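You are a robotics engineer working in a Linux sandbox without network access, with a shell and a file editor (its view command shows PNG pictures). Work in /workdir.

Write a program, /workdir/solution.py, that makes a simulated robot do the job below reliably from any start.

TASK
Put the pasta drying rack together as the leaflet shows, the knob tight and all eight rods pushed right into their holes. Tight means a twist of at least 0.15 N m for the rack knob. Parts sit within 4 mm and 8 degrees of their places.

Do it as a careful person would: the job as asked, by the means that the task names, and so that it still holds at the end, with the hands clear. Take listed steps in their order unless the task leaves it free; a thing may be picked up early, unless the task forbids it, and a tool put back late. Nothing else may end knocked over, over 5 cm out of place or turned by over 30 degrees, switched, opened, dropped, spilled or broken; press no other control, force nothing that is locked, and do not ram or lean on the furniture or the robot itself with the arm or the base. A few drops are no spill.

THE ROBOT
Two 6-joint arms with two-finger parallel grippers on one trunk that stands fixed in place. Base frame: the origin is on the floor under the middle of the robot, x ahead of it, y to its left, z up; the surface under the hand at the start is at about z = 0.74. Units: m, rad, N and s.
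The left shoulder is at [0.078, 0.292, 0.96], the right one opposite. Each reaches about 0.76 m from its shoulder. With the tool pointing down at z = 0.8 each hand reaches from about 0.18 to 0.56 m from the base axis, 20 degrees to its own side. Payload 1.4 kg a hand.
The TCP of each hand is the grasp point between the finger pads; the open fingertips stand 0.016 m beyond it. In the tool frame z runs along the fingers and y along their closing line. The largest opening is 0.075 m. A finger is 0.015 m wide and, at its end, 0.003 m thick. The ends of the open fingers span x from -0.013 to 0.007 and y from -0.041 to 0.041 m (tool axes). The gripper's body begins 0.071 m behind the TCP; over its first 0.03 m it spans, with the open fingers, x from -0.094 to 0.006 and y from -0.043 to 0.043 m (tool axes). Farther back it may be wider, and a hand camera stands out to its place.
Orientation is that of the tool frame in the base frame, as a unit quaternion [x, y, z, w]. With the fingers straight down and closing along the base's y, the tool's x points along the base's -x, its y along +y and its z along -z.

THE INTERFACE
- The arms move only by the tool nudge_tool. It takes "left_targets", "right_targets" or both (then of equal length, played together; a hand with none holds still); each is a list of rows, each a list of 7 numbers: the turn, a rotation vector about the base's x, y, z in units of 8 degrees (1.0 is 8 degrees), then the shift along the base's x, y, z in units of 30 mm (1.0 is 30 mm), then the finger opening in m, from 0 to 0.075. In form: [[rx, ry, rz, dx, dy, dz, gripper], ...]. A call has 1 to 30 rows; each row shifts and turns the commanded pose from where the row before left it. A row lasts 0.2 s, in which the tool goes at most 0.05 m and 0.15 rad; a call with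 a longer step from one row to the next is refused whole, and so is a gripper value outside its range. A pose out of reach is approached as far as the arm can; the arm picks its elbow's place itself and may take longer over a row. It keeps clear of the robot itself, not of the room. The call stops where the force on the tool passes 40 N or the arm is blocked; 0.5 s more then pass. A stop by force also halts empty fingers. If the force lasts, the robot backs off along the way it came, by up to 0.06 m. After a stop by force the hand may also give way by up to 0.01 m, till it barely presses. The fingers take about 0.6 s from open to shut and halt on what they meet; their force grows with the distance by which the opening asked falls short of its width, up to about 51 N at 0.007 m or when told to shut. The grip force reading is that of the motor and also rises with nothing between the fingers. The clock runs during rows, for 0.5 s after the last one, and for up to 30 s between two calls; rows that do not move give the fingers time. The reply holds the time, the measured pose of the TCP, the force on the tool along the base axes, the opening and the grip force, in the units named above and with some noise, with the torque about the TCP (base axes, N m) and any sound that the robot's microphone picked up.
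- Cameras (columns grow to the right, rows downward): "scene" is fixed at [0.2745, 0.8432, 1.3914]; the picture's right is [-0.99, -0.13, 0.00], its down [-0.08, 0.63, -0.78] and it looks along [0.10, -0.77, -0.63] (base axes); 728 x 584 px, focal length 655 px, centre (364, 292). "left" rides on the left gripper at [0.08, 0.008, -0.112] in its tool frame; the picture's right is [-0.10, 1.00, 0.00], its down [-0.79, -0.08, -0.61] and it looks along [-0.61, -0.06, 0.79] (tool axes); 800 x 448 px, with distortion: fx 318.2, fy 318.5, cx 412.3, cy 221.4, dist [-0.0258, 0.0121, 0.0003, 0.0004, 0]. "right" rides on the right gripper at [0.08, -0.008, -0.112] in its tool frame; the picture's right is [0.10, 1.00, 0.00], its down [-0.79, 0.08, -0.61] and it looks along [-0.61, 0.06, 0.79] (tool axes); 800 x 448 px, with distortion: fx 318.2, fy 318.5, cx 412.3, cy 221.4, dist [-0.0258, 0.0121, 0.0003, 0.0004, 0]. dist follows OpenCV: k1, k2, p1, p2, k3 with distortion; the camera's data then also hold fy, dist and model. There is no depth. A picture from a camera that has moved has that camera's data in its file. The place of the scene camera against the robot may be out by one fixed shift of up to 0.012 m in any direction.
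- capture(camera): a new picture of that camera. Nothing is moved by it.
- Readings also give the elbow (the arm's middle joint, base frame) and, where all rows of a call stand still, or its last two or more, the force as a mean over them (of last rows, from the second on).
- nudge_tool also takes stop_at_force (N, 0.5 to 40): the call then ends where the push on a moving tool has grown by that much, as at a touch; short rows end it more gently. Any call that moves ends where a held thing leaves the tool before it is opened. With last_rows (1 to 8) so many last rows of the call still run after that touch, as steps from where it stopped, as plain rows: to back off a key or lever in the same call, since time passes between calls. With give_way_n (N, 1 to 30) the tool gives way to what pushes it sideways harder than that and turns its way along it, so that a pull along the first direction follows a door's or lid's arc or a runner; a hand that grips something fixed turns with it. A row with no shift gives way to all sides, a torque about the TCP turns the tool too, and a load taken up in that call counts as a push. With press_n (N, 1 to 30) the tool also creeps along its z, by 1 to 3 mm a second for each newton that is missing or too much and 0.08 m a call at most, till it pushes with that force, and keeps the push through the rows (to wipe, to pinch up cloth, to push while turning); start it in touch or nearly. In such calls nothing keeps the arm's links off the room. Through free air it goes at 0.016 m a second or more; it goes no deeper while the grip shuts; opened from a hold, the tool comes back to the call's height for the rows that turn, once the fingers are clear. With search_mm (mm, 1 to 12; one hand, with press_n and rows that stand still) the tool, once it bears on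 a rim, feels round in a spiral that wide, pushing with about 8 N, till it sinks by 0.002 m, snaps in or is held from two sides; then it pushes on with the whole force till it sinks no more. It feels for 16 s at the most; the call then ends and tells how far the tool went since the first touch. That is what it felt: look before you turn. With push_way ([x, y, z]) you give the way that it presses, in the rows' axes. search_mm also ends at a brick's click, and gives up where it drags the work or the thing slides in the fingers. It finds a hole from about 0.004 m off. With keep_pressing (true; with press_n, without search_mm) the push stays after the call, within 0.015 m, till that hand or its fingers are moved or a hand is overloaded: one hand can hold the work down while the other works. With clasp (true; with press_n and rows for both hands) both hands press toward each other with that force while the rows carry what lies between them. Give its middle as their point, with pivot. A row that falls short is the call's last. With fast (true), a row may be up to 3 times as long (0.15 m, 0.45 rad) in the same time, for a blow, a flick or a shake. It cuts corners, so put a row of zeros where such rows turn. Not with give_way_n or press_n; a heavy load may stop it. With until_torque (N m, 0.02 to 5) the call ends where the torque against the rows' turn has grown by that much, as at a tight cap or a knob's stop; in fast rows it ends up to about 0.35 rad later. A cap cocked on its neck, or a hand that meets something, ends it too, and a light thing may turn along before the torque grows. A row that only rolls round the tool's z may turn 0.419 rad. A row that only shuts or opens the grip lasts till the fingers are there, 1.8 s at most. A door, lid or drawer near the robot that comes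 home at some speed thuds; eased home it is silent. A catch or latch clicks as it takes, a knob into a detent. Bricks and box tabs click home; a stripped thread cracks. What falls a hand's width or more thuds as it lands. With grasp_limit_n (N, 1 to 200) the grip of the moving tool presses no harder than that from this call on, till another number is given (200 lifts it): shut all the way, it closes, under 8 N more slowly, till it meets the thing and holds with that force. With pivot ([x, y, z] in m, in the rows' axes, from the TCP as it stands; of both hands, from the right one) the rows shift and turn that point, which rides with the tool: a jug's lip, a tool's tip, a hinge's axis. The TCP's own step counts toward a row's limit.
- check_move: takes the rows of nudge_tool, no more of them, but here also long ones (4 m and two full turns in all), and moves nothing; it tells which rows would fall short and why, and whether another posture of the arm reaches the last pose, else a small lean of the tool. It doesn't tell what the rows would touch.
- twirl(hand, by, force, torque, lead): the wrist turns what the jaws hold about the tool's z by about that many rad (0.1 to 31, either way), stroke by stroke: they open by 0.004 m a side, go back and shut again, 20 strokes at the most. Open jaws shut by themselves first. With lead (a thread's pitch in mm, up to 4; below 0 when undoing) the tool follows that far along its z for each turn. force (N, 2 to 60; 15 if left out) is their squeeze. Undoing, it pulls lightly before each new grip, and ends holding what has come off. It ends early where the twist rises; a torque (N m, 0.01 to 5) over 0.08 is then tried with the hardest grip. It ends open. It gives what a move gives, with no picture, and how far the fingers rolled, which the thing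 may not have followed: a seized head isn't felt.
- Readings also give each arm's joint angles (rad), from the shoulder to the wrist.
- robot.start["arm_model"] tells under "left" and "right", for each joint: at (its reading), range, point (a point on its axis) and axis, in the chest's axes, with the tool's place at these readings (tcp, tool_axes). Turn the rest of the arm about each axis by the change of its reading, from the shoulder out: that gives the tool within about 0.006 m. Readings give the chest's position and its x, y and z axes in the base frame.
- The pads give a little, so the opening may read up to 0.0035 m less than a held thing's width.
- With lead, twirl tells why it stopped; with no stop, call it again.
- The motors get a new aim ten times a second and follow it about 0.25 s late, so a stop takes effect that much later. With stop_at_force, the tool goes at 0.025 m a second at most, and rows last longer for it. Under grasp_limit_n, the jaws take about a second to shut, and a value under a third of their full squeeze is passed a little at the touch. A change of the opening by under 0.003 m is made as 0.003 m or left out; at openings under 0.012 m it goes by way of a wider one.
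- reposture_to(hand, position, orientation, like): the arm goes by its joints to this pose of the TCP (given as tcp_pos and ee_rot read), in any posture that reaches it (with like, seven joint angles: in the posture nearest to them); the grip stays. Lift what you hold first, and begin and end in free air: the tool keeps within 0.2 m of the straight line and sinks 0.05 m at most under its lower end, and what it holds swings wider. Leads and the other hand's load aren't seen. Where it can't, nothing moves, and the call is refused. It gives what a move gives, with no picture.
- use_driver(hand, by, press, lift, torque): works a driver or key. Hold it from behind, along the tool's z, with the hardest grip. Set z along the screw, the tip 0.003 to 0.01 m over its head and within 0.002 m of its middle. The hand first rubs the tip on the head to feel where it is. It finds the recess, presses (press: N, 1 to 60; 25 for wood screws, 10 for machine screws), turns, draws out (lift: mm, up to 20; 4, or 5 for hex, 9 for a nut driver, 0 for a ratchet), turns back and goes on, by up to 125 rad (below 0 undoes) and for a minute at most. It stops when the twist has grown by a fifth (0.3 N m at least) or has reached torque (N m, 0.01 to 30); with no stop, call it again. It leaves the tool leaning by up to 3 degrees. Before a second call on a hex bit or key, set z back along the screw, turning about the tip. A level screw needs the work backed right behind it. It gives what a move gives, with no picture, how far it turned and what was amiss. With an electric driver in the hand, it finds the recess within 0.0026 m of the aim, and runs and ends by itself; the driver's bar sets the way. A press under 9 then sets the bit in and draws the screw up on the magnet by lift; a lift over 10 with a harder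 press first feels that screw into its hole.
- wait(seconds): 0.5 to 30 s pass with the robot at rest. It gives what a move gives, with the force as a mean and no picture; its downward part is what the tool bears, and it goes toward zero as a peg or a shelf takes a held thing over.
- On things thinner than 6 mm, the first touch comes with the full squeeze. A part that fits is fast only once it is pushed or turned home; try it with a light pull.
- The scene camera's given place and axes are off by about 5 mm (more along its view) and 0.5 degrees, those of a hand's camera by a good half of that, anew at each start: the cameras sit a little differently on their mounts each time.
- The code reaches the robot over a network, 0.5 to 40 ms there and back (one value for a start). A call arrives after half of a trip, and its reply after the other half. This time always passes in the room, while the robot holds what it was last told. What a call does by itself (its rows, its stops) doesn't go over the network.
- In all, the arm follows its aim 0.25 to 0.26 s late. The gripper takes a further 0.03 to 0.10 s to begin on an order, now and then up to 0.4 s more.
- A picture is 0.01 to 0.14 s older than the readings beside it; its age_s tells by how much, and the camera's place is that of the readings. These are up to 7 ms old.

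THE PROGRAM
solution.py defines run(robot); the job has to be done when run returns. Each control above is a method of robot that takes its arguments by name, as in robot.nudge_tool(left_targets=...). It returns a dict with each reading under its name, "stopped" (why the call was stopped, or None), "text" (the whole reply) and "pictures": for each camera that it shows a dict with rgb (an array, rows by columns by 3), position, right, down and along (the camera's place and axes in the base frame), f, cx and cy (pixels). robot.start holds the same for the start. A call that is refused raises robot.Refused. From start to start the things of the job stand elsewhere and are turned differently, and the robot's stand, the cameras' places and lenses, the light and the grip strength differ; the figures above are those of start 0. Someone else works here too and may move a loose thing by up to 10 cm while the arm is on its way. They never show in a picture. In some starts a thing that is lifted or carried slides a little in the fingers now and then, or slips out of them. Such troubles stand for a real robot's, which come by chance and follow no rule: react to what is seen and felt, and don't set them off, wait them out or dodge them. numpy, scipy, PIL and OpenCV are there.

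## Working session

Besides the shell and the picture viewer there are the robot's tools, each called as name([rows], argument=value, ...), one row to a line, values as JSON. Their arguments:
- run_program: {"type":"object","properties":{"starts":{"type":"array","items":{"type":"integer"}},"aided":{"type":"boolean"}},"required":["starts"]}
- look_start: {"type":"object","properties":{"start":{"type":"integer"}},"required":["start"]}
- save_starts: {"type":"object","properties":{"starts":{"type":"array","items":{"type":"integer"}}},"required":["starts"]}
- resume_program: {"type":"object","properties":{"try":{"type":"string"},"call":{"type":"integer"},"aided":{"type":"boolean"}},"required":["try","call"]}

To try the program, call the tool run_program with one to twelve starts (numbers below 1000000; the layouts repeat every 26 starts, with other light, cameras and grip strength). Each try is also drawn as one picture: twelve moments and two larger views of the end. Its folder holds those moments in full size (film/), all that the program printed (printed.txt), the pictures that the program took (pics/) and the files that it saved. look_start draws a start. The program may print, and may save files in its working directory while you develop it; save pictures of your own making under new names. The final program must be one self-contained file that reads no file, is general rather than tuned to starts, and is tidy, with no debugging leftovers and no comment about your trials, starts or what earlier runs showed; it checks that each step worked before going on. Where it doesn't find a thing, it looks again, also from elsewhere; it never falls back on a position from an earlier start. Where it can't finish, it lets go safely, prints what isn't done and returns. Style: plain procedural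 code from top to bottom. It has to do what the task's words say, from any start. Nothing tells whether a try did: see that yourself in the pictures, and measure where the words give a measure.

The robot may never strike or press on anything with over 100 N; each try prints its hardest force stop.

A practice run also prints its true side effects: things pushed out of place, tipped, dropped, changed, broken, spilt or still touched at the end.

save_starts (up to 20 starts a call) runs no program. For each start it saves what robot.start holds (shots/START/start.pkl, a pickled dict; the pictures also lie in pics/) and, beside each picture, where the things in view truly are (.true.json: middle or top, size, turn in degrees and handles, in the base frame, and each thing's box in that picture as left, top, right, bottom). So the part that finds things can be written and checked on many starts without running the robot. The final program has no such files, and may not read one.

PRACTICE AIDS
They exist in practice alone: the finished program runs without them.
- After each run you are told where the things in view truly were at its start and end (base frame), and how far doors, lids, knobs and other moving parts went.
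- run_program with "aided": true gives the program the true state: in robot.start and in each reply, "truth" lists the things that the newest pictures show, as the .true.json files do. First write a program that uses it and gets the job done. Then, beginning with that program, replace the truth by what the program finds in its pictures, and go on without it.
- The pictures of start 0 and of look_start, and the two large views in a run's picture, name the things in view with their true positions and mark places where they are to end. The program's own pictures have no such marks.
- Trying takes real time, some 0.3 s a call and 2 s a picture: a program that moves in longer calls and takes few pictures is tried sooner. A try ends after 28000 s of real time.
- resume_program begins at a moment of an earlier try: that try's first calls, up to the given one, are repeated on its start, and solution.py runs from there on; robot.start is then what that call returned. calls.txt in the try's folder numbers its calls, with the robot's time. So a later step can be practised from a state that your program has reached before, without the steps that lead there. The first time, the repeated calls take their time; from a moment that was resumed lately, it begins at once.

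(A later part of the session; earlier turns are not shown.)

```bash
cd /workdir; cat src/handling.py
```

```text
# ---------------------------------------------------------------- choosing how to hold a part and where to put it

STACK = [LOWER, UPPER, POST, RED, SPACER, GREEN, KNOB]
WIDTH = {LOWER: 0.04, UPPER: 0.04, POST: 0.026, RED: 0.0586, GREEN: 0.0586, SPACER: 0.028, KNOB: 0.031, **dict.fromkeys(RODS, 0.01)}
SEAT = {UPPER: (LOWER, pose(R=rz(np.pi / 2))), POST: (UPPER, pose([0, 0, 0.014 - POST_SHOULDER])),
        RED: (POST, pose([0, 0, POST_COLLAR + 0.012])), SPACER: (POST, pose([0, 0, POST_COLLAR + 0.041])),
        GREEN: (POST, pose([0, 0, POST_COLLAR + 0.07], rz(np.pi / 4))), KNOB: (POST, pose([0, 0, POST_COLLAR + 0.098]))}
HOVER = {LOWER: 0.035, UPPER: 0.034, POST: 0.046, RED: 0.111, SPACER: 0.087, GREEN: 0.053, KNOB: 0.029}
LIFT = 0.035 * UP
FOOT_RADIUS, HOLE_DEPTH, DIP = 0.122, 0.019, 0.007


@lru_cache(maxsize=None)
def symmetries(name):
    """The turns after which a part looks the same."""
    count = 2 if name in (LOWER, UPPER) else 36 if name in RODS + [KNOB] else 4
    turns = rz(2 * np.pi * np.arange(count) / count)
    return pose(R=np.vstack([turns, turns @ rx(np.pi)]) if name in RODS + [RED, SPACER, GREEN] else turns)


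def nearest_turn(name, T):
    """Of the poses in which a part looks as it does in T, the one nearest to how it lies."""
    poses, R = T @ symmetries(name), where(name)[:3, :3]
    T = poses[(poses[:, :3, :3] * R).sum((1, 2)).argmax()]
    return T @ pose(R=rz(yaw_of(T[:3, :3].T @ R))) if name in RODS + [KNOB] else T


def approach_opening(name):
    return min(OPEN, WIDTH[name] + 0.02)


@lru_cache(maxsize=None)
def grasps(name):
    """The tool's poses in a part's frame at which the part can be held, and their costs.

    A spot gives a point on the part as it lies, how far the TCP stays short of it, the tool's heading and a cost."""
    height, R = lying(name)[0][:2]
    if name in (LOWER, UPPER):
        spots = [(-0.042, 0, 0, 0, 0), (0.042, 0, 0, 0, 0), (-0.065, 0, 0, 0, 1), (-0.085, -0.002, 0.004, 0, 3)]
        leans, best = range(-14, 57, 7), 21
    elif name == POST:
        spots = [(x, 0, 0, heading, abs(x) * 12) for x in (-0.06, -0.03, -0.012, 0.005, 0.022) for heading in (0, np.pi)]
        leans, best = range(-30, 51, 5), -10
    elif name in RODS:
        spots = [(-0.023, 0, 0.008, 0, 0), (-0.023, 0, 0.011, 0, 0.4), (-0.023, 0.002, 0.013, 0, 1.5)]
        leans, best = range(0, 56, 5), 20
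    else:
        x, z = {SPACER: (-0.006, 0.006), KNOB: (0, 0.005)}.get(name, (-0.018, 0.003))
        spots = [(0, 0.003 * (name == KNOB), 0, 0, 0), (0.6 * x, 0.6 * z, 0.006, 0, 0.6), (x, z, 0.011, 0, 2)]
        leans, best = [*range(-50, -8, 14), *range(-8, 61, 4), *range(70, 150, 10)], 44
    found, balls = [], hand_balls(approach_opening(name))
    for (x, z, short, heading, cost), lean in product(spots, np.radians(leans)):
        G = backed(pose([x, 0, z], tool_axes(heading, lean)), short)
        tip = G[2, 3] - 0.016 * np.cos(lean) - 0.006 * abs(np.sin(lean))
        G = pose(R=R.T) @ shifted(G, max(0.0035 - height - tip, 0) * UP)
        if (box_distance(apply(G, balls[:, :3]), part_boxes(name, np.eye(4))) - balls[:, 3]).min() > 0.002:
            found.append((G, cost + min(((np.degrees(lean) - best) / (14 if name in RODS else 30)) ** 2, 5)))
    return tuple(np.array(column) for column in zip(*found))


def hold_costs(hand, opening, T, way, boxes, lenient=False):
    """The cost of holding something at each of the tool's poses: the hand comes or goes along its fingers, and moves with it along a way."""
    costs = np.full(T.shape[:-2], np.inf)
    usable = (T[..., 2, 2] < 0.4) & (solve_arm(hand, T)[1] > -0.25)
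    if usable.any():
        T = T[usable]
        Q, room = joints_for(hand, np.stack([T, backed(T, 0.025), backed(T, 0.055), shifted(T, way / 2), shifted(T, way)], 1))
        room, gap = room.min(1), np.full(len(T), -1.0)
        inside = room > (0.018 if lenient else 0.035)
        if inside.any():
            gap[inside] = gaps(hand, Q[inside], opening, boxes).min(1)
        strain = 0.006 / np.maximum(room, 0.03) ** 2 + 0.3 * (Q[:, 0, 4] - np.pi / 2) ** 2 + 1.5 * T[:, 2, 1] ** 2
        costs[usable] = np.where(gap > (-0.002 if lenient else 0.001), strain + 400 * np.maximum(0.003 - gap, 0), np.inf)
    return costs


def grasp_costs(hand, name, poses, way, boxes, among=slice(None)):
    """For each grasp, the least cost of holding a part at one of the poses, and that pose."""
    costs = hold_costs(hand, approach_opening(name), poses[:, None] @ grasps(name)[0][among], way, boxes)
    return costs.min(0), poses[costs.argmin(0)]


def pick_costs(hand, name, boxes):
    """For each grasp, the cost of taking a part from where it lies, and its pose for that. Setbacks make the choice vary."""
    costs, poses = grasp_costs(hand, name, where(name) @ symmetries(name), way_out(name), boxes)
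    return costs + grasps(name)[1] + WORLD["chance"].uniform(0, 0.7 * WORLD["failures"], len(costs)), poses


def can_take(name, boxes):
    return any(np.isfinite(pick_costs(hand, name, boxes)[0]).any() for hand in SIDE)


def loose():
    """The parts that lie about."""
    return [name for name in known() if not THINGS[name]["parent"] and name not in WORLD["rack"]]


def seat(name):
    """The pose in which a part belongs: on the part under it or, before that one is in place, over the site."""
    if name == LOWER:
        return WORLD["site"]
    under, T = SEAT[name]
    return (where(under) if under in WORLD["rack"] else seat(under)) @ T


def hole_pose(hole, depth):
    """The pose of a rod whose tip is so deep in a hole; a hole is a hub and the number of its side."""
    hub, side = hole
    return where(hub) @ pose(R=rz(side * np.pi / 2)) @ pose([HUB_HALF - depth + ROD_HALF, 0, 0], ry(-np.pi / 2))


def way_out(name):
    """The straight move that takes a part clear of what it lies on or sits in."""
    T = where(name)
    if name in SEAT and WORLD["rack"]:
        off = T[:3, 3] - seat(name)[:3, 3]
        if np.hypot(off[0], off[1]) < 0.015 and abs(T[2, 2]) > 0.9:
            return max(HOVER[name] - off[2], 0.005) * UP
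    if name in RODS and RED in WORLD["rack"] and T[2, 3] > TABLE + 0.12:
        off = (T[:3, 3] - where(RED)[:3, 3]) * [1, 1, 0]
        return np.clip(0.12 - np.linalg.norm(off), 0.005, 0.04) * unit(off)
    return LIFT


def spot_job(name, T):
    """A job names a part's goals, the way back from them, what stands about, and the hands that may do it."""
    return {"goals": T @ symmetries(name), "way": LIFT, "boxes": obstacles([name]), "hands": list(SIDE)}


def rod_job(name, hand, skip=()):
    """The job of taking a rod to the hand's next hole; the hand keeps to its side of the rack."""
    T = hole_pose(WORLD["pair"][hand], HOLE_DEPTH)
    middle = pose(where(RED)[:3, 3] + 0.2 * UP, T[:3, :3]), np.array([0.25, 0.12, 0.022])
    return {"goals": T @ symmetries(name)[:36], "way": -0.044 * T[:3, 2], "boxes": obstacles([name, *skip]) + [middle], "hands": [hand]}


def job_of(name, skip=()):
    """The job of taking a part to where it belongs, among the things as they will stand by then."""
    if name in RODS:
        hands = [hand for hand, rod in WORLD["chosen"].items() if rod == name]
        return rod_job(name, hands[0], skip) if hands else dict(spot_job(name, where(name)), hands=[])
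    before = [part for part in STACK[:STACK.index(name)] if part not in WORLD["rack"]]
    boxes = obstacles([name, *before, *skip]) + [box for part in before for box in part_boxes(part, seat(part))]
    return {"goals": seat(name) @ symmetries(name), "way": HOVER[name] * UP, "boxes": boxes, "hands": list(SIDE)}


def goal_costs(hand, name, job):
    return grasp_costs(hand, name, job["goals"], job["way"], job["boxes"])[0]


def tool_for(name, T):
    """The tool's pose at which the part that it holds lies at T."""
    return T @ inv(THINGS[name]["T"])


def held_cost(name, job):
    """The cost of taking a part to a goal as it is held, and that goal. Where the fingertips would touch down first, it is let go a little early."""
    for early in (0, 0.008) if job["way"][2] > 0.01 else (0,):
        tools = shifted(tool_for(name, job["goals"]), early * UP)
        costs = hold_costs(carrier(name), approach_opening(name), tools, job["way"], job["boxes"], True) + 600 * early
        if np.isfinite(costs).any():
            break
    return costs.min() if carrier(name) in job["hands"] else np.inf, job["goals"][costs.argmin()]


def plan_transfer(name, job):
    """The best way to take a part from where it lies to a goal: the cost, the hand, the grasp and the part's pose for it."""
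    plans = []
    for hand in job["hands"]:
        costs, poses = pick_costs(hand, name, job["boxes"])
        costs = costs + goal_costs(hand, name, job)
        plans.append((costs.min(), hand, grasps(name)[0][costs.argmin()], poses[costs.argmin()]))
    return min(plans, key=lambda plan: plan[0])


def foot_boxes(count=2):
    """The foot at its site, as a cross or, with more bars, as the circle in which it turns."""
    return [box for k in range(count) for box in part_boxes(LOWER, WORLD["site"] @ pose(R=rz(k * np.pi / count)))]


def clearance(name, poses, boxes):
    """How far a part at each of the poses would be from the boxes."""
    balls = SHAPES[name]["balls"]
    return (box_distance(balls[:, :3] @ poses[..., :3, :3].swapaxes(-1, -2) + poses[..., None, :3, 3], boxes) - balls[:, 3]).min(-1)


def free_places(name, keep_off):
    """Poses in which a part could be put down clear of everything and of the rack's site, each with a cost, the best first."""
    edge, low, high = WORLD["table"]
    ways = lying(name)[name in RODS:] if name in RODS or abs(where(name)[2, 2]) < 0.8 else lying(name)[:1]
    chance, places = WORLD["chance"], []
    for number, (height, R, length, _, period) in enumerate(ways):
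        spots = chance.uniform([max(edge + 0.03, 0.24), low, TABLE + height], [0.68, high, TABLE + height], (5000, 3))
        yaws = chance.uniform(0, period, len(spots))
        poses = pose(spots, rz(yaws) @ R)
        gap = clearance(name, poses, obstacles([name]) + foot_boxes(12 if name in RODS else 2) + keep_off)
        reach = length * np.abs(rz(yaws)[:, :2, 0])
        beyond = np.maximum(edge + reach[:, 0] - spots[:, 0], np.maximum(low - spots[:, 1], spots[:, 1] - high) + reach[:, 1])
        costs = 2 * np.linalg.norm(spots - where(name)[:3, 3], axis=1) + 40 * np.maximum(0.04 - gap, 0) + 30 * np.maximum(beyond + 0.02, 0)
        places += [(costs[i] + 0.5 * number, poses[i]) for i in np.flatnonzero((gap > 0.014) & (beyond < 0.025))]
    return sorted(places, key=lambda place: place[0])


def plan_detour(name, job, keep_off=()):
    """The cost and the pose of a place on the table to which a part can be taken, and from which it can best be taken on to a goal."""
    def leg(T, ends, boxes):
        least = np.inf
        for hand, costs in ends.items():
            among = [i for i in np.argsort(costs)[:16] if np.isfinite(costs[i])]
            if among:
                least = min(least, (grasp_costs(hand, name, T @ symmetries(name), LIFT, boxes, among)[0] + costs[among]).min())
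        return least

    boxes = obstacles([name])
    firsts = {hand: pick_costs(hand, name, boxes)[0] for hand in SIDE if not carrier(name)}
    lasts = {hand: np.minimum(goal_costs(hand, name, job), 15) + grasps(name)[1] for hand in job["hands"]}
    floor = min([costs.min() for costs in firsts.values()], default=0.0)
    best, places = (np.inf, None), free_places(name, list(keep_off))
    for cost, T in places[:60] + places[60::max(1, len(places) // 300)]:
        if cost + floor < best[0] - 0.7:
            cost += min(leg(T, lasts, job["boxes"]), 20)
            if cost + floor < best[0]:
                cost += leg(T, firsts, boxes) if firsts else held_cost(name, spot_job(name, T))[0]
                best = min(best, (cost, T), key=lambda option: option[0])
    return best


def dipping_poses(point, turns):
    """The tool's poses in which the shut fingertips' lowest spot is at a point, for those turns that let the fingers rise steeply from there."""
    balls = hand_balls(0.0)
    centres = balls[:, :3] @ turns.swapaxes(1, 2)
    bottoms = centres[..., 2] - balls[:, 3]
    tips = centres[np.arange(len(turns)), bottoms.argmin(1)] - balls[0, 3] * UP
    return pose(point - tips, turns)[bottoms[:, balls[:, 2] < -0.01].min(1) > bottoms.min(1) + DIP]


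def drawing_holds(name, ahead, back):
    """The holds by which a far part can be drawn back along a direction: a pinch, a fingertip behind it or a fingertip in its hole.

    Each gives the tool's poses, the opening, how far the tool sinks on the way, and a cost. The spacer tips over when drawn by its hole."""
    T, light, holds = where(name), name in (SPACER, KNOB), []
    top = np.append(T[:2, 3], 2 * T[2, 3] - TABLE)
    heading, lean, roll = np.radians(list(product((0, 20, -20, 40, -40), range(30, 71, 4), (0, 30, -30, 50, -50, 68, -68)))).T
    turns = tool_axes(ahead + heading, lean, roll)
    holed = name in (RED, GREEN, SPACER) and abs(T[2, 2]) > 0.9
    if holed:
        holds.append((dipping_poses(top - DIP * UP, turns), 0.0, 0.016 * light, 16 * light))
    for x in (-0.06, 0.06) if name in (LOWER, UPPER) else (0,) if light or not holed else ():
        line = apply(T, [x, 0, 0]) - np.arange(0.01, 0.045, 0.002)[:, None] * back
        for point in line[box_distance(line, part_boxes(name, T)) > 0.007][:1]:
            holds.append((dipping_poses(np.append(point[:2], top[2] - DIP), turns), 0.0, 0.0, 8 * light))
    heading, lean = np.radians(list(product(range(-24, 25, 8), range(40, 71, 3)))).T
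    turns = tool_axes(ahead + heading, lean)
    square = np.abs(turns[:, :, 1] @ T[:3, :3]).max(1) > 0.98
    for short in (0.008, 0.012, 0.016, 0.023) if light else ():
        poses = backed(pose(top - 0.012 * UP, turns), short)
        holds.append((poses[square & (name == SPACER) | (short < 0.02)], 0.06, 0.0, 250 * (short - 0.008)))
    return holds


def plan_drawing(name):
    """How a part that lies too far off to be taken can be drawn in: the cost, the hand, the tool's pose in the part's frame, its opening and the way."""
    T, boxes, plans = where(name), obstacles([name]), [(np.inf,)]
    for hand, angle in product(SIDE, np.radians((0, 25, -25, 50, -50))):
        ahead = bearing(hand, T[:3, 3])
        back = -rz(ahead + angle)[:, 0]
        for (tools, opening, sink, extra), length in product(drawing_holds(name, ahead, back), (0.1, 0.07, 0.04)):
            way = length * back - sink * UP
            room = clearance(name, np.array([shifted(T, f * length * back) for f in (0.5, 1)]), boxes).min()
            costs = hold_costs(hand, opening, tools, way, boxes) + 2 * tools[:, 2, 2] + WORLD["chance"].uniform(0, 0.7 * WORLD["failures"], len(tools))
            if room > 0 and length > 4 * sink and np.isfinite(costs).any():
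                cost = costs.min() + extra + 200 * max(0.012 - room, 0) + 25 * (0.1 - length * np.cos(angle))
                plans.append((cost, hand, inv(T) @ tools[costs.argmin()], opening, way))
    return min(plans, key=lambda plan: plan[0])


def in_the_way(name):
    """The nearest loose part without which a part could be taken, or drawn in, and brought to its goal."""
    for other in sorted(set(loose()) - {name}, key=lambda other: clearance(other, where(other), part_boxes(name, where(name))))[:5]:
        job, thing = job_of(name, [other]), THINGS.pop(other)
        free = (any(np.isfinite(goal_costs(hand, name, job)).any() for hand in SIDE)
                and (can_take(name, obstacles([name])) or np.isfinite(plan_drawing(name)[0])))
        THINGS[other] = thing
        if free and can_take(other, obstacles([other])):
            return other
    raise Setback("no hand can get at the %s" % name)


# ---------------------------------------------------------------- taking, carrying and putting down

def confirm(hand, name):
    """Measures a part from close by; the knob on the post is as well placed by the hub under it."""
    on_post = name == KNOB and name in WORLD["rack"]
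    loosen(name, [0.002, 0.002, 0, 0, 0, 0.02])
    scores = look(hand, [name] + [GREEN] * on_post)
    gone = scores[0] < ABSENT and (name in RODS or on_post and not WORLD["tight"])
    if gone or max(scores) < AGREES:
        if gone or name in loose():
            forget(name)
        raise Setback("the %s is not where it was" % name)


def reach_for(hand, name, G, opening):
    """Brings the tool along its fingers to the pose G in a part's frame, after a look at the part."""
    ARMS[hand]["opening"] = opening
    travel(hand, backed(where(name) @ G, 0.055))
    confirm(hand, name)
    T = where(name) @ G
    go_straight(hand, backed(T, 0.02))
    go_straight(hand, T, 0.25)
    settle({hand: (T, np.zeros(3), allowing(0.0015, 0.0015, 0.02))})


def take_hold(hand, name, G):
    reach_for(hand, name, G, approach_opening(name))
    grip(hand, 0.0)
    if abs(ARMS[hand]["width"] - WIDTH[name] + 0.001) > 0.004:
        raise Setback("the fingers have missed the %s" % name)


def take_over(hand, name):
    """From now on a part moves with the hand, whose fingers have squared it."""
    hand_over(name, hand)
    loosen(name, [0.001, 0.002, 0.001, 0.02, 0.02, 0.03], tool_pose(hand))


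def pick(name, job):
    """Takes a part in the way that suits a job best, and lifts it clear."""
    _, hand, G, T = plan_transfer(name, job)
    stand_back(OTHER[hand])
    relabel(name, T)
    way = way_out(name)
    take_hold(hand, name, G)
    take_over(hand, name)
    go_straight(hand, shifted(tool_pose(hand), way), 0.4, way[2] == LIFT[2])
    check_hold(name)


def slipped_out(name):
    return ARMS[carrier(name)]["width"] < 0.5 * WIDTH[name]


def check_hold(name, others=(), pic=None):
    """Measures how a part lies in the fingers, along with other things; returns how well those agree with the picture."""
    hand = carrier(name)
    if slipped_out(name):
        forget(name)
        raise Setback("the %s has slipped out of the fingers" % name)
    loosen(name, [0.001, 0.0002, 0.001, 0.003, 0.01, 0.003], tool_pose(hand))
    pic = pic or picture(hand)
    scores = compare(pic, [name, *others])
    if scores[0] < 0.75 and search_in_hand(pic, name, scores[0]):
        scores = compare(pic, [name, *others])
    return scores[1:]


def search_in_hand(pic, name, score):
    """Looks for a part that may have slid or turned between the finger pads; tells whether a clearly better pose was found."""
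    tool, options = tool_pose(pic["camera"]), []
    angles = (0, 0.15, -0.15, 0.3, -0.3) + (0.47, -0.47, 0.65, -0.65) * int(score < ABSENT)
    for x, z, angle in [(0, 0, a) for a in angles] + [(0.006, 0, 0), (-0.006, 0, 0), (0, 0.006, 0)]:
        guess = tool @ pose([x, 0, z], ry(angle)) @ THINGS[name]["T"]
        agreed, T = try_place(pic, name, guess, [0.004, 0.0004, 0.004, 0.004, 0.07, 0.004], tool)
        options.append((agreed - 0.4 * np.linalg.norm(step_between(where(name), T)[3:]), agreed, T))
    best, agreed, T = max(options, key=lambda option: option[0])
    found = best > score + 0.12 and agreed > AGREES
    if found:
        THINGS[name]["T"] = inv(tool) @ T
        loosen(name, [0.002, 0.0002, 0.002, 0.003, 0.03, 0.003], tool)
    return found


def carry(name, job, others=()):
    """Takes a held part to the start of the way to its goal and checks the hold; returns the goal."""
    goal = held_cost(name, job)[1]
    travel(carrier(name), tool_for(name, shifted(goal, job["way"])))
    check_hold(name, others)
    if np.isinf(held_cost(name, dict(job, goals=goal[None]))[0]):
        raise Setback("the %s has slid too far in the fingers" % name)
    return goal


def let_go(name, parent=None):
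    hand = carrier(name)
    grip(hand, approach_opening(name))
    hand_over(name, parent)
    back_off([hand], 0.055)


def set_down(name, T):
    """Puts a held part down on the table."""
    hand = carrier(name)
    stand_back(OTHER[hand])
    goal = carry(name, spot_job(name, T))
    go_straight(hand, tool_for(name, shifted(goal, 0.008 * UP)), 0.4)
    go_straight(hand, tool_for(name, shifted(goal, -0.001 * UP)), 0.2, False)
    let_go(name)
    put(name, goal, [0.005, 0.005, 0.0005 if name in RODS else 1e-4, 0.001, 0.001, 0.03])
    confirm(hand, name)


def move_aside(name, keep_off=()):
    """Puts a part where it is out of the way and well placed for its turn."""
    T = plan_detour(name, job_of(name), keep_off)[1]
    if T is None:
        raise Setback("there is no place to put the %s down" % name)
    move_to(name, T)


def move_to(name, T):
    if not carrier(name):
        pick(name, spot_job(name, T))
    if np.isfinite(held_cost(name, spot_job(name, T))[0]):
        set_down(name, T)


def draw_in(name, hand, G, opening, way):
    """Draws a part along the table with the fingertips, which pinch it if they come open."""
    stand_back(OTHER[hand])
    push = {hand: np.array([0, 0, 0 if opening or name in (SPACER, KNOB) else -2.0, 0, 0, 0])}
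    reach_for(hand, name, G if opening else pose((DIP + 0.004) * where(name)[2, :3]) @ G, opening)
    start = where(name)
    if opening:
        grip(hand, 0.0)
    else:
        follow({hand: straight_rows(hand, start @ G, 0.1)}, False, push)
    forget(name)
    follow({hand: straight_rows(hand, shifted(start @ G, way), 0.2)}, False, push)
    if opening:
        grip(hand, opening)
    else:
        go_straight(hand, shifted(start @ G, way * [1, 1, 0] + 0.025 * UP), 0.2, False)
    back_off([hand], 0.07)
    search_missing(picture(hand), True)
    if name in THINGS and np.linalg.norm((where(name) - start)[:3, 3]) < 0.012:
        raise Setback("the %s has not come along" % name)


def make_way(name):
    """Draws in a part that cannot be taken where it lies, or moves another one that hinders it."""
    cost, *drawing = (np.inf,) if can_take(name, obstacles([name])) or name in RODS + [POST] else plan_drawing(name)
    if np.isfinite(cost):
        draw_in(name, *drawing)
    else:
        move_aside(in_the_way(name), part_boxes(name, where(name), 0.06) + part_boxes(name, job_of(name)["goals"][0], 0.05))


def fetch(name):
    """Does one step towards having a part in a hand that can take it to its goal."""
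    job = job_of(name)
    if carrier(name):
        return move_aside(name)
    direct = plan_transfer(name, job)[0]
    cost, T = plan_detour(name, job) if direct > 5 else (np.inf, None)
    if min(direct, cost) > 40 or not any(np.isfinite(goal_costs(hand, name, job)).any() for hand in job["hands"]):
        make_way(name)
    elif cost + 2 < direct:
        move_to(name, T)
    else:
        pick(name, job)


def ready(name):
    """Whether a part is in a hand that can take it to its goal."""
    return bool(carrier(name)) and np.isfinite(held_cost(name, job_of(name))[0])
```

```bash
cd /workdir; cat src/dev.py; cat tmp/lib.py | head -80
```

```text
# ================================================================ development only
import pickle, time, os, sys, json, traceback
np.set_printoptions(precision=2, suppress=True, linewidth=200)
DEV = {"calls": 0, "t": 0.0, "pics": 0, "log": None, "t0": time.time()}
SHORT = {LOWER: "LO", UPPER: "UP", POST: "PO", RED: "RE", SPACER: "SP", GREEN: "GR", KNOB: "KN", **{r: "r%d" % (i + 1) for i, r in enumerate(RODS)}}


def log(*a):
    if DEV["log"] is None:
        DEV["log"] = open("log.txt", "w")
    DEV["log"].write("[%d %.0fs|%.0f] " % (DEV["calls"], DEV["t"], time.time() - DEV["t0"]) + " ".join(map(str, a)) + "\n"); DEV["log"].flush()


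_print = print
def print(*a):
    log("PRINT", *a); _print("[%d]" % DEV["calls"], *a)
    if sys.exc_info()[0]: log("AT", " < ".join(f.name for f in traceback.extract_tb(sys.exc_info()[2])[::-1] if f.name != "g"))


def show(T):
    return "%s %s" % ((T[:3, 3] * 1e3).round(1), np.degrees(turn_vector(T)).round(1))


class Counted:
    def __init__(self, robot):
        self.robot, self.start, self.Refused = robot, robot.start, robot.Refused

    def __getattr__(self, name):
        def call(**kw):
            reply = getattr(self.robot, name)(**kw)
            DEV["calls"] += 1
            DEV["t"] = reply.get("t", DEV["t"])
            DEV["reply"] = reply
            if "truth" in reply:
                DEV["truth"] = reply["truth"]
                if name == "capture":
                    open("truth.jsonl", "a").write(json.dumps([DEV["calls"], reply["truth"]]) + "\n")
            if reply.get("stopped"):
                log("STOPPED", name, reply["stopped"])
            extra = [l for l in reply["text"].split("\n") if not l.startswith(("t:", "left_", "right_", "chest", "left joints", "right joints"))]
            if extra and name != "capture":
                log("TEXT", name, " | ".join(extra)[:400])
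            return reply
        return call


def overlay(pic, names, tag):
    im = cv2.resize(pic["rgb"], None, fx=1.5, fy=1.5, interpolation=cv2.INTER_CUBIC)
    for S in view_of(pic, names).values():
        for u, v in S["uv"]:
            cv2.circle(im, (int(round((u * 1.5 + .25) * 4)), int(round((v * 1.5 + .25) * 4))), 4, (0, 255, 255), -1, cv2.LINE_AA, 2)
    os.makedirs("ov", exist_ok=True)
    cv2.imwrite("ov/%03d_%s%s.jpg" % (DEV["calls"], pic["camera"], tag), im[..., ::-1], [cv2.IMWRITE_JPEG_QUALITY, 85])


def checkpoint(tag=""):
    os.makedirs("ck", exist_ok=True)
    start = {"pictures": {c: {k: (v if k != "rgb" else np.zeros(v.shape[:2] + (0,))) for k, v in p.items()} for c, p in WORLD["robot"].start["pictures"].items()}}
    pickle.dump((ARMS, THINGS, {k: v for k, v in WORLD.items() if k != "robot"}, start), open("ck/%03d%s.pkl" % (DEV["calls"], tag), "wb"))


def resume(robot, path):
    arms, things, world, start = pickle.load(open(path, "rb"))
    begin(robot) if "left" in robot.start.get("pictures", {}) else None
    ARMS.update(arms); THINGS.clear(); THINGS.update(things); WORLD.update(world)
    WORLD["robot"] = robot; WORLD.setdefault("rounds", 0)
    robot.start = start
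    DEV["calls"] = int(os.path.basename(path).split("_")[0].split(".")[0])


def held_note():
    out = []
    for hand in SIDE:
        for n in carried(hand):
            if n in SEAT and SEAT[n][0] in WORLD["rack"] and off_seat(n)[0] < 0.02:
                s = step_between(nearest_turn(n, seat(n)), where(n))
                out.append("%s %s %s" % (SHORT[n], (1e3 * s[:3]).round(1), np.degrees(s[3:]).round(1)))
            if n in RODS and hand in WORLD["pair"] and np.linalg.norm(tip_in(n, WORLD["pair"][hand])) < 0.04:
                out.append("%s %s" % (SHORT[n], (1e3 * tip_in(n, WORLD["pair"][hand])).round(1)))
    return " ".join(out)


_measure = measure
def measure(pic, names, need=0.62):
    if not os.path.exists("ck/%03d_m.pkl" % DEV["calls"]): checkpoint("_m")
    before = {n: inv(camera_state(pic)[0]) @ where(n) for n in names}
    scores = _measure(pic, names, need)
    C = inv(camera_state(pic)[0])
    log("  see", pic["camera"], " ".join("%s %.2f/%.1f" % (SHORT[n], s, 1e3 * np.linalg.norm((C @ where(n) - before[n])[:3, 3])) for n, s in scores.items()), "|", held_note())
    overlay(pic, known(), "")
    return scores


_follow = follow
def follow(paths, free=True, pushes=None, fingers_first=False, **options):
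    if time.time() - DEV["t0"] > DEV.get("limit", 6000) + 100:
        log("ABORT"); raise Abort()
    reply = _follow(paths, free, pushes, fingers_first, **options)
    if not free or held_note():
        log("  move", *["%s miss %s F%s M%.2f w%.1f" % (h, (1e3 * (tool_pose(h) - stand_pose(h) @ forward(h, Q[-1]))[:3, 3]).round(1), reply[h + "_wrist_force"], reply[h + "_moment"][2], 1e3 * ARMS[h]["width"]) for h, Q in paths.items()], "|", held_note())
    return reply


def brief(a):
    if isinstance(a, str): return SHORT.get(a, a)
    if isinstance(a, np.ndarray) and a.shape == (4, 4): return show(a)
    if isinstance(a, (float, bool, tuple)) or isinstance(a, np.ndarray) and a.size <= 6: return str(a)
    return ""


def logged(name, after=None):
    f = globals()[name]
    def g(*a, **k):
        if not after: log(name.upper(), *map(brief, a))
        r = f(*a, **k)
        if after: log(" ", name, after(r, *a))
        return r
    globals()[name] = g


for _n in "survey pick take_hold set_down move_aside draw_in make_way fit_on tighten turn_rack push_pair retake_rod inspect get_clear join_rack forget give_up".split(): logged(_n)
logged("choose_site", lambda r: show(WORLD["site"]) + str(WORLD["table"]) + "".join("\n    %s trim %s off %s" % (h, 1e3 * ARMS[h]["errors"][TRIM], 1e3 * ARMS[h]["errors"][OFFSET]) for h in SIDE))
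logged("sight_tip", lambda r, rod, hole: "%s %.2f %s" % (SHORT[rod], r, (1e3 * tip_in(rod, hole)).round(1)))
logged("check_knob", lambda r, h: round(r * 1e3, 1))
logged("search_in_hand", lambda r, p, n, s: (r, show(THINGS[n]["T"])))
def lateral_report():
    out = []
    for hole, rod in sorted(WORLD["holes"].items()):
        H = hole_pose(hole, HOLE_DEPTH); d = apply(inv(H), where(rod)[:3, 3]); way = -H[:3, 2]
        ccw = np.sign(np.cross(way, H[:3, 1])[2])
        s = "%s%+04.0f lat %+.1f sag %.1f out %+.1f" % (hole[0][0], np.degrees(np.arctan2(way[1], way[0])), 1e3 * d[1] * ccw, 1e3 * abs(d[0]), -1e3 * d[2])
        t = [x for x in DEV.get("truth", []) if x["name"] == "drying rod"]
        hub = [x for x in DEV.get("truth", []) if x["name"] == hole[0]]
        if t and hub:
            x = min(t, key=lambda x: np.linalg.norm(x["centre"] - where(rod)[:3, 3])); e = 1e3 * (np.array(x["centre"]) - hub[0]["centre"])
            if np.linalg.norm(x["centre"] - where(rod)[:3, 3]) < 0.03:
                s += " true %+.1f %+d r %.1f" % (81 * np.radians((np.degrees(np.arctan2(e[1], e[0])) - hub[0]["yaw"] + 45) % 90 - 45), (x["yaw"] - hub[0]["yaw"] + 45) % 90 - 45, np.hypot(e[0], e[1]))
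        out.append(s)
    return "".join("\n      ROD " + s for s in out)
def rod_report():
    out = []
    for hole, rod in WORLD["holes"].items():
        t = [x["centre"] for x in DEV.get("truth", []) if x["name"] == "drying rod"]
        hub = [x["centre"] for x in DEV.get("truth", []) if x["name"] == hole[0]]
        s = "%s %.1f off %.1f" % (SHORT[rod], 1e3 * tip_in(rod, hole)[2], 1e3 * np.linalg.norm((where(rod) - hole_pose(hole, HOLE_DEPTH))[:3, 3]))
        if t and hub:
            d = np.array(min(t, key=lambda c: np.linalg.norm(c - where(rod)[:3, 3]))) - hub[0]
            s += " (true r %.1f z %.0f)" % (1e3 * np.hypot(d[0], d[1]), 1e3 * d[2])
        out.append(s)
    return " | ".join(out)
logged("check_rods", lambda r, rods: lateral_report() if len(WORLD["holes"]) == 8 else rod_report())
_nudge_rod = nudge_rod
def nudge_rod(hole, hand, G, back):
    R = (where(hole[0]) @ G)[:3, :3]; way = -hole_pose(hole, 0)[:3, 2]
    log("NUDGE %s%+04.0f" % (hole[0][0], np.degrees(np.arctan2(way[1], way[0]))), hand, "push ccw %+d" % np.sign(np.cross(way, -back)[2]), "in tool", (-unit(back) @ R).round(2), "lean %.0f" % np.degrees(np.arccos(-R[2, 2])), "way %.1f" % (1e3 * np.linalg.norm(back)))
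    DEV["nudge"] = hole, hand, G, back
    _nudge_rod(hole, hand, G, back); DEV["nudge"] = None
_ask = ask
def ask(control, **k):
    r = _ask(control, **k)
    if DEV.get("nudge"):
        hole, hand, G, back = DEV["nudge"]; d = apply(tool_pose(hand), 0.008 * UP) - apply(where(hole[0]) @ G, 0.008 * UP)
        if np.linalg.norm(d) < 0.018: log("    tip short %.1f along %.1f up %.1f" % (1e3 * d @ unit(back), 1e3 * d @ hole_pose(hole, 0)[:3, 2], 1e3 * d[2]))
    return r
logged("relocate_rack", lambda r, p, poses: (r, len(poses), show(where(LOWER))))
logged("seated", lambda r, n: (SHORT[n], r, np.round(np.multiply(off_seat(n), [1e3, 1e3, 57]), 1).tolist()))
logged("enter", lambda r, n, T: SHORT[n] + " " + show(T))
logged("grip", lambda r, h, o: "%s %.1f" % (h, 1e3 * ARMS[h]["width"]))

class Abort(Exception): pass


_next_step = next_step
def next_step():
    checkpoint(); log("STEP")
    if time.time() - DEV["t0"] > DEV.get("limit", 6000) or WORLD["failures"] > DEV.get("fails", 4):
        log("ABORT"); raise Abort()
    _next_step()


def run(robot):
    robot = Counted(robot)
    try:
        DEV["t0"] = time.time()
        if RESUME: resume(robot, "/workdir/runs/" + [r for r in RESUME.replace("/workdir/runs/", "").split(",") if r.split("/")[0].split("_")[1] == os.getcwd().split("_")[-1]][0])
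        else: begin(robot)
        work(robot)
        log("END"); checkpoint()
        if "truth" in DEV: picture("scene")
    except Abort:
        if "truth" in DEV: picture("scene")
    except Exception:
        log(traceback.format_exc()); raise
import pickle,json,time,sys,types
for f in ('head','kin','shapes','vision','belief','finding','motion','looking','handling','task'): exec(compile(open(f'/workdir/src/{f}.py').read(),f,'exec'))
np.set_printoptions(precision=3,suppress=True,linewidth=200)
def true_pose(t):
    y=np.radians(t['yaw'])
    if t['name']=='rack post': R=rz(y)@rx(-np.pi/2)
    elif t['name']=='drying rod': R=rz(y)@ry(np.pi/2)
    else: R=rz(y)
    return pose(t['centre'],R)
def draw(pic,Ss,sc=1):
    im=cv2.resize(pic['rgb'],None,fx=sc,fy=sc,interpolation=cv2.INTER_CUBIC)
    for S in Ss:
        for i,(u,v) in enumerate(S['uv']):
            cv2.circle(im,(int(round(((u+.5)*sc-.5)*4)),int(round(((v+.5)*sc-.5)*4))),3,(0,255,255),-1,cv2.LINE_AA,2)
    return im
def save(f,im): cv2.imwrite('/workdir/tmp/'+f,im[...,::-1])
def load_truth(s):
    st=pickle.load(open(f'/workdir/shots/{s}/start.pkl','rb'));begin(types.SimpleNamespace(start=st))
    TR={}
    for c in('scene','left','right'):
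        for t in json.load(open(f'/workdir/shots/{s}/pics/000_{c}.true.json'))['things']: TR[(t['name'],tuple(t['centre']))]=t
    for t in TR.values():
        if t['name'] in SHAPES: enter(t['name'],true_pose(t))
    for side in (1,-1):
        rods=[t for t in TR.values() if t['name']=='drying rod' and t['centre'][1]*side>0]
        assert len(rods)==4
        rest=pose([*np.mean([t['centre'] for t in rods],0)[:2],TABLE],rz(np.radians(rods[0]['yaw'])))
        for rod,o in zip(RODS[4*len(WORLD['rests']):],ROD_ROW): enter(rod,rest@pose([0,o,ROD_ON_REST],ry(np.pi/2)))
        WORLD['rests'].append(rest)
    return st,TR
def load_ck(path):
    arms,things,world,start=pickle.load(open(path,'rb'))
    ARMS.update(arms);THINGS.clear();THINGS.update(things);WORLD.update(world);WORLD['robot']=types.SimpleNamespace(start=start)
def load_pic(f):
    p=json.load(open(f+'.json')); p['rgb']=cv2.imread(f+'.png')[...,::-1].copy()
    return develop(p,f.split('_')[-1])
def free_fit(p,camera,C0=None,doubt=(.006,.02)):
    """true camera pose for a picture with things fixed"""
    saved=snapshot(); P=WORLD['P']; 
    if C0 is not None:
        M=inv(ARMS[camera]['mount'])@inv(tool_pose(camera))@C0
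        e=ARMS[camera]['errors'].copy(); e[MOUNT]=np.concatenate([M[:3,3],turn_vector(M)]); ARMS[camera]['errors']=e
    pic=develop(p,camera); i=np.arange(SIZE)[SLOT[camera]][MOUNT]
    for k in range(2):
        WORLD['P']=np.zeros((SIZE,SIZE)); WORLD['P'][i,i]=np.array([doubt[0]]*3+[doubt[1]]*3)**2
        sc,_=fit_picture(pic,[n for n in THINGS if n in SHAPES and n not in RODS])
    C=camera_state(pic)[0]; restore(saved); WORLD['P']=P
    return C,sc
def pic_of(run,call):
    import glob
    caps=[int(l.split()[0]) for l in open('/workdir/runs/%s/calls.txt'%run) if l.strip().endswith('capture')]
    files=[f for f in sorted(glob.glob('/workdir/runs/%s/pics/*.png'%run),key=lambda f:int(f.split('/')[-1].split('_')[0])) if '/000_' not in f]
    return load_pic(files[caps.index(call)-len(caps)][:-4])
```

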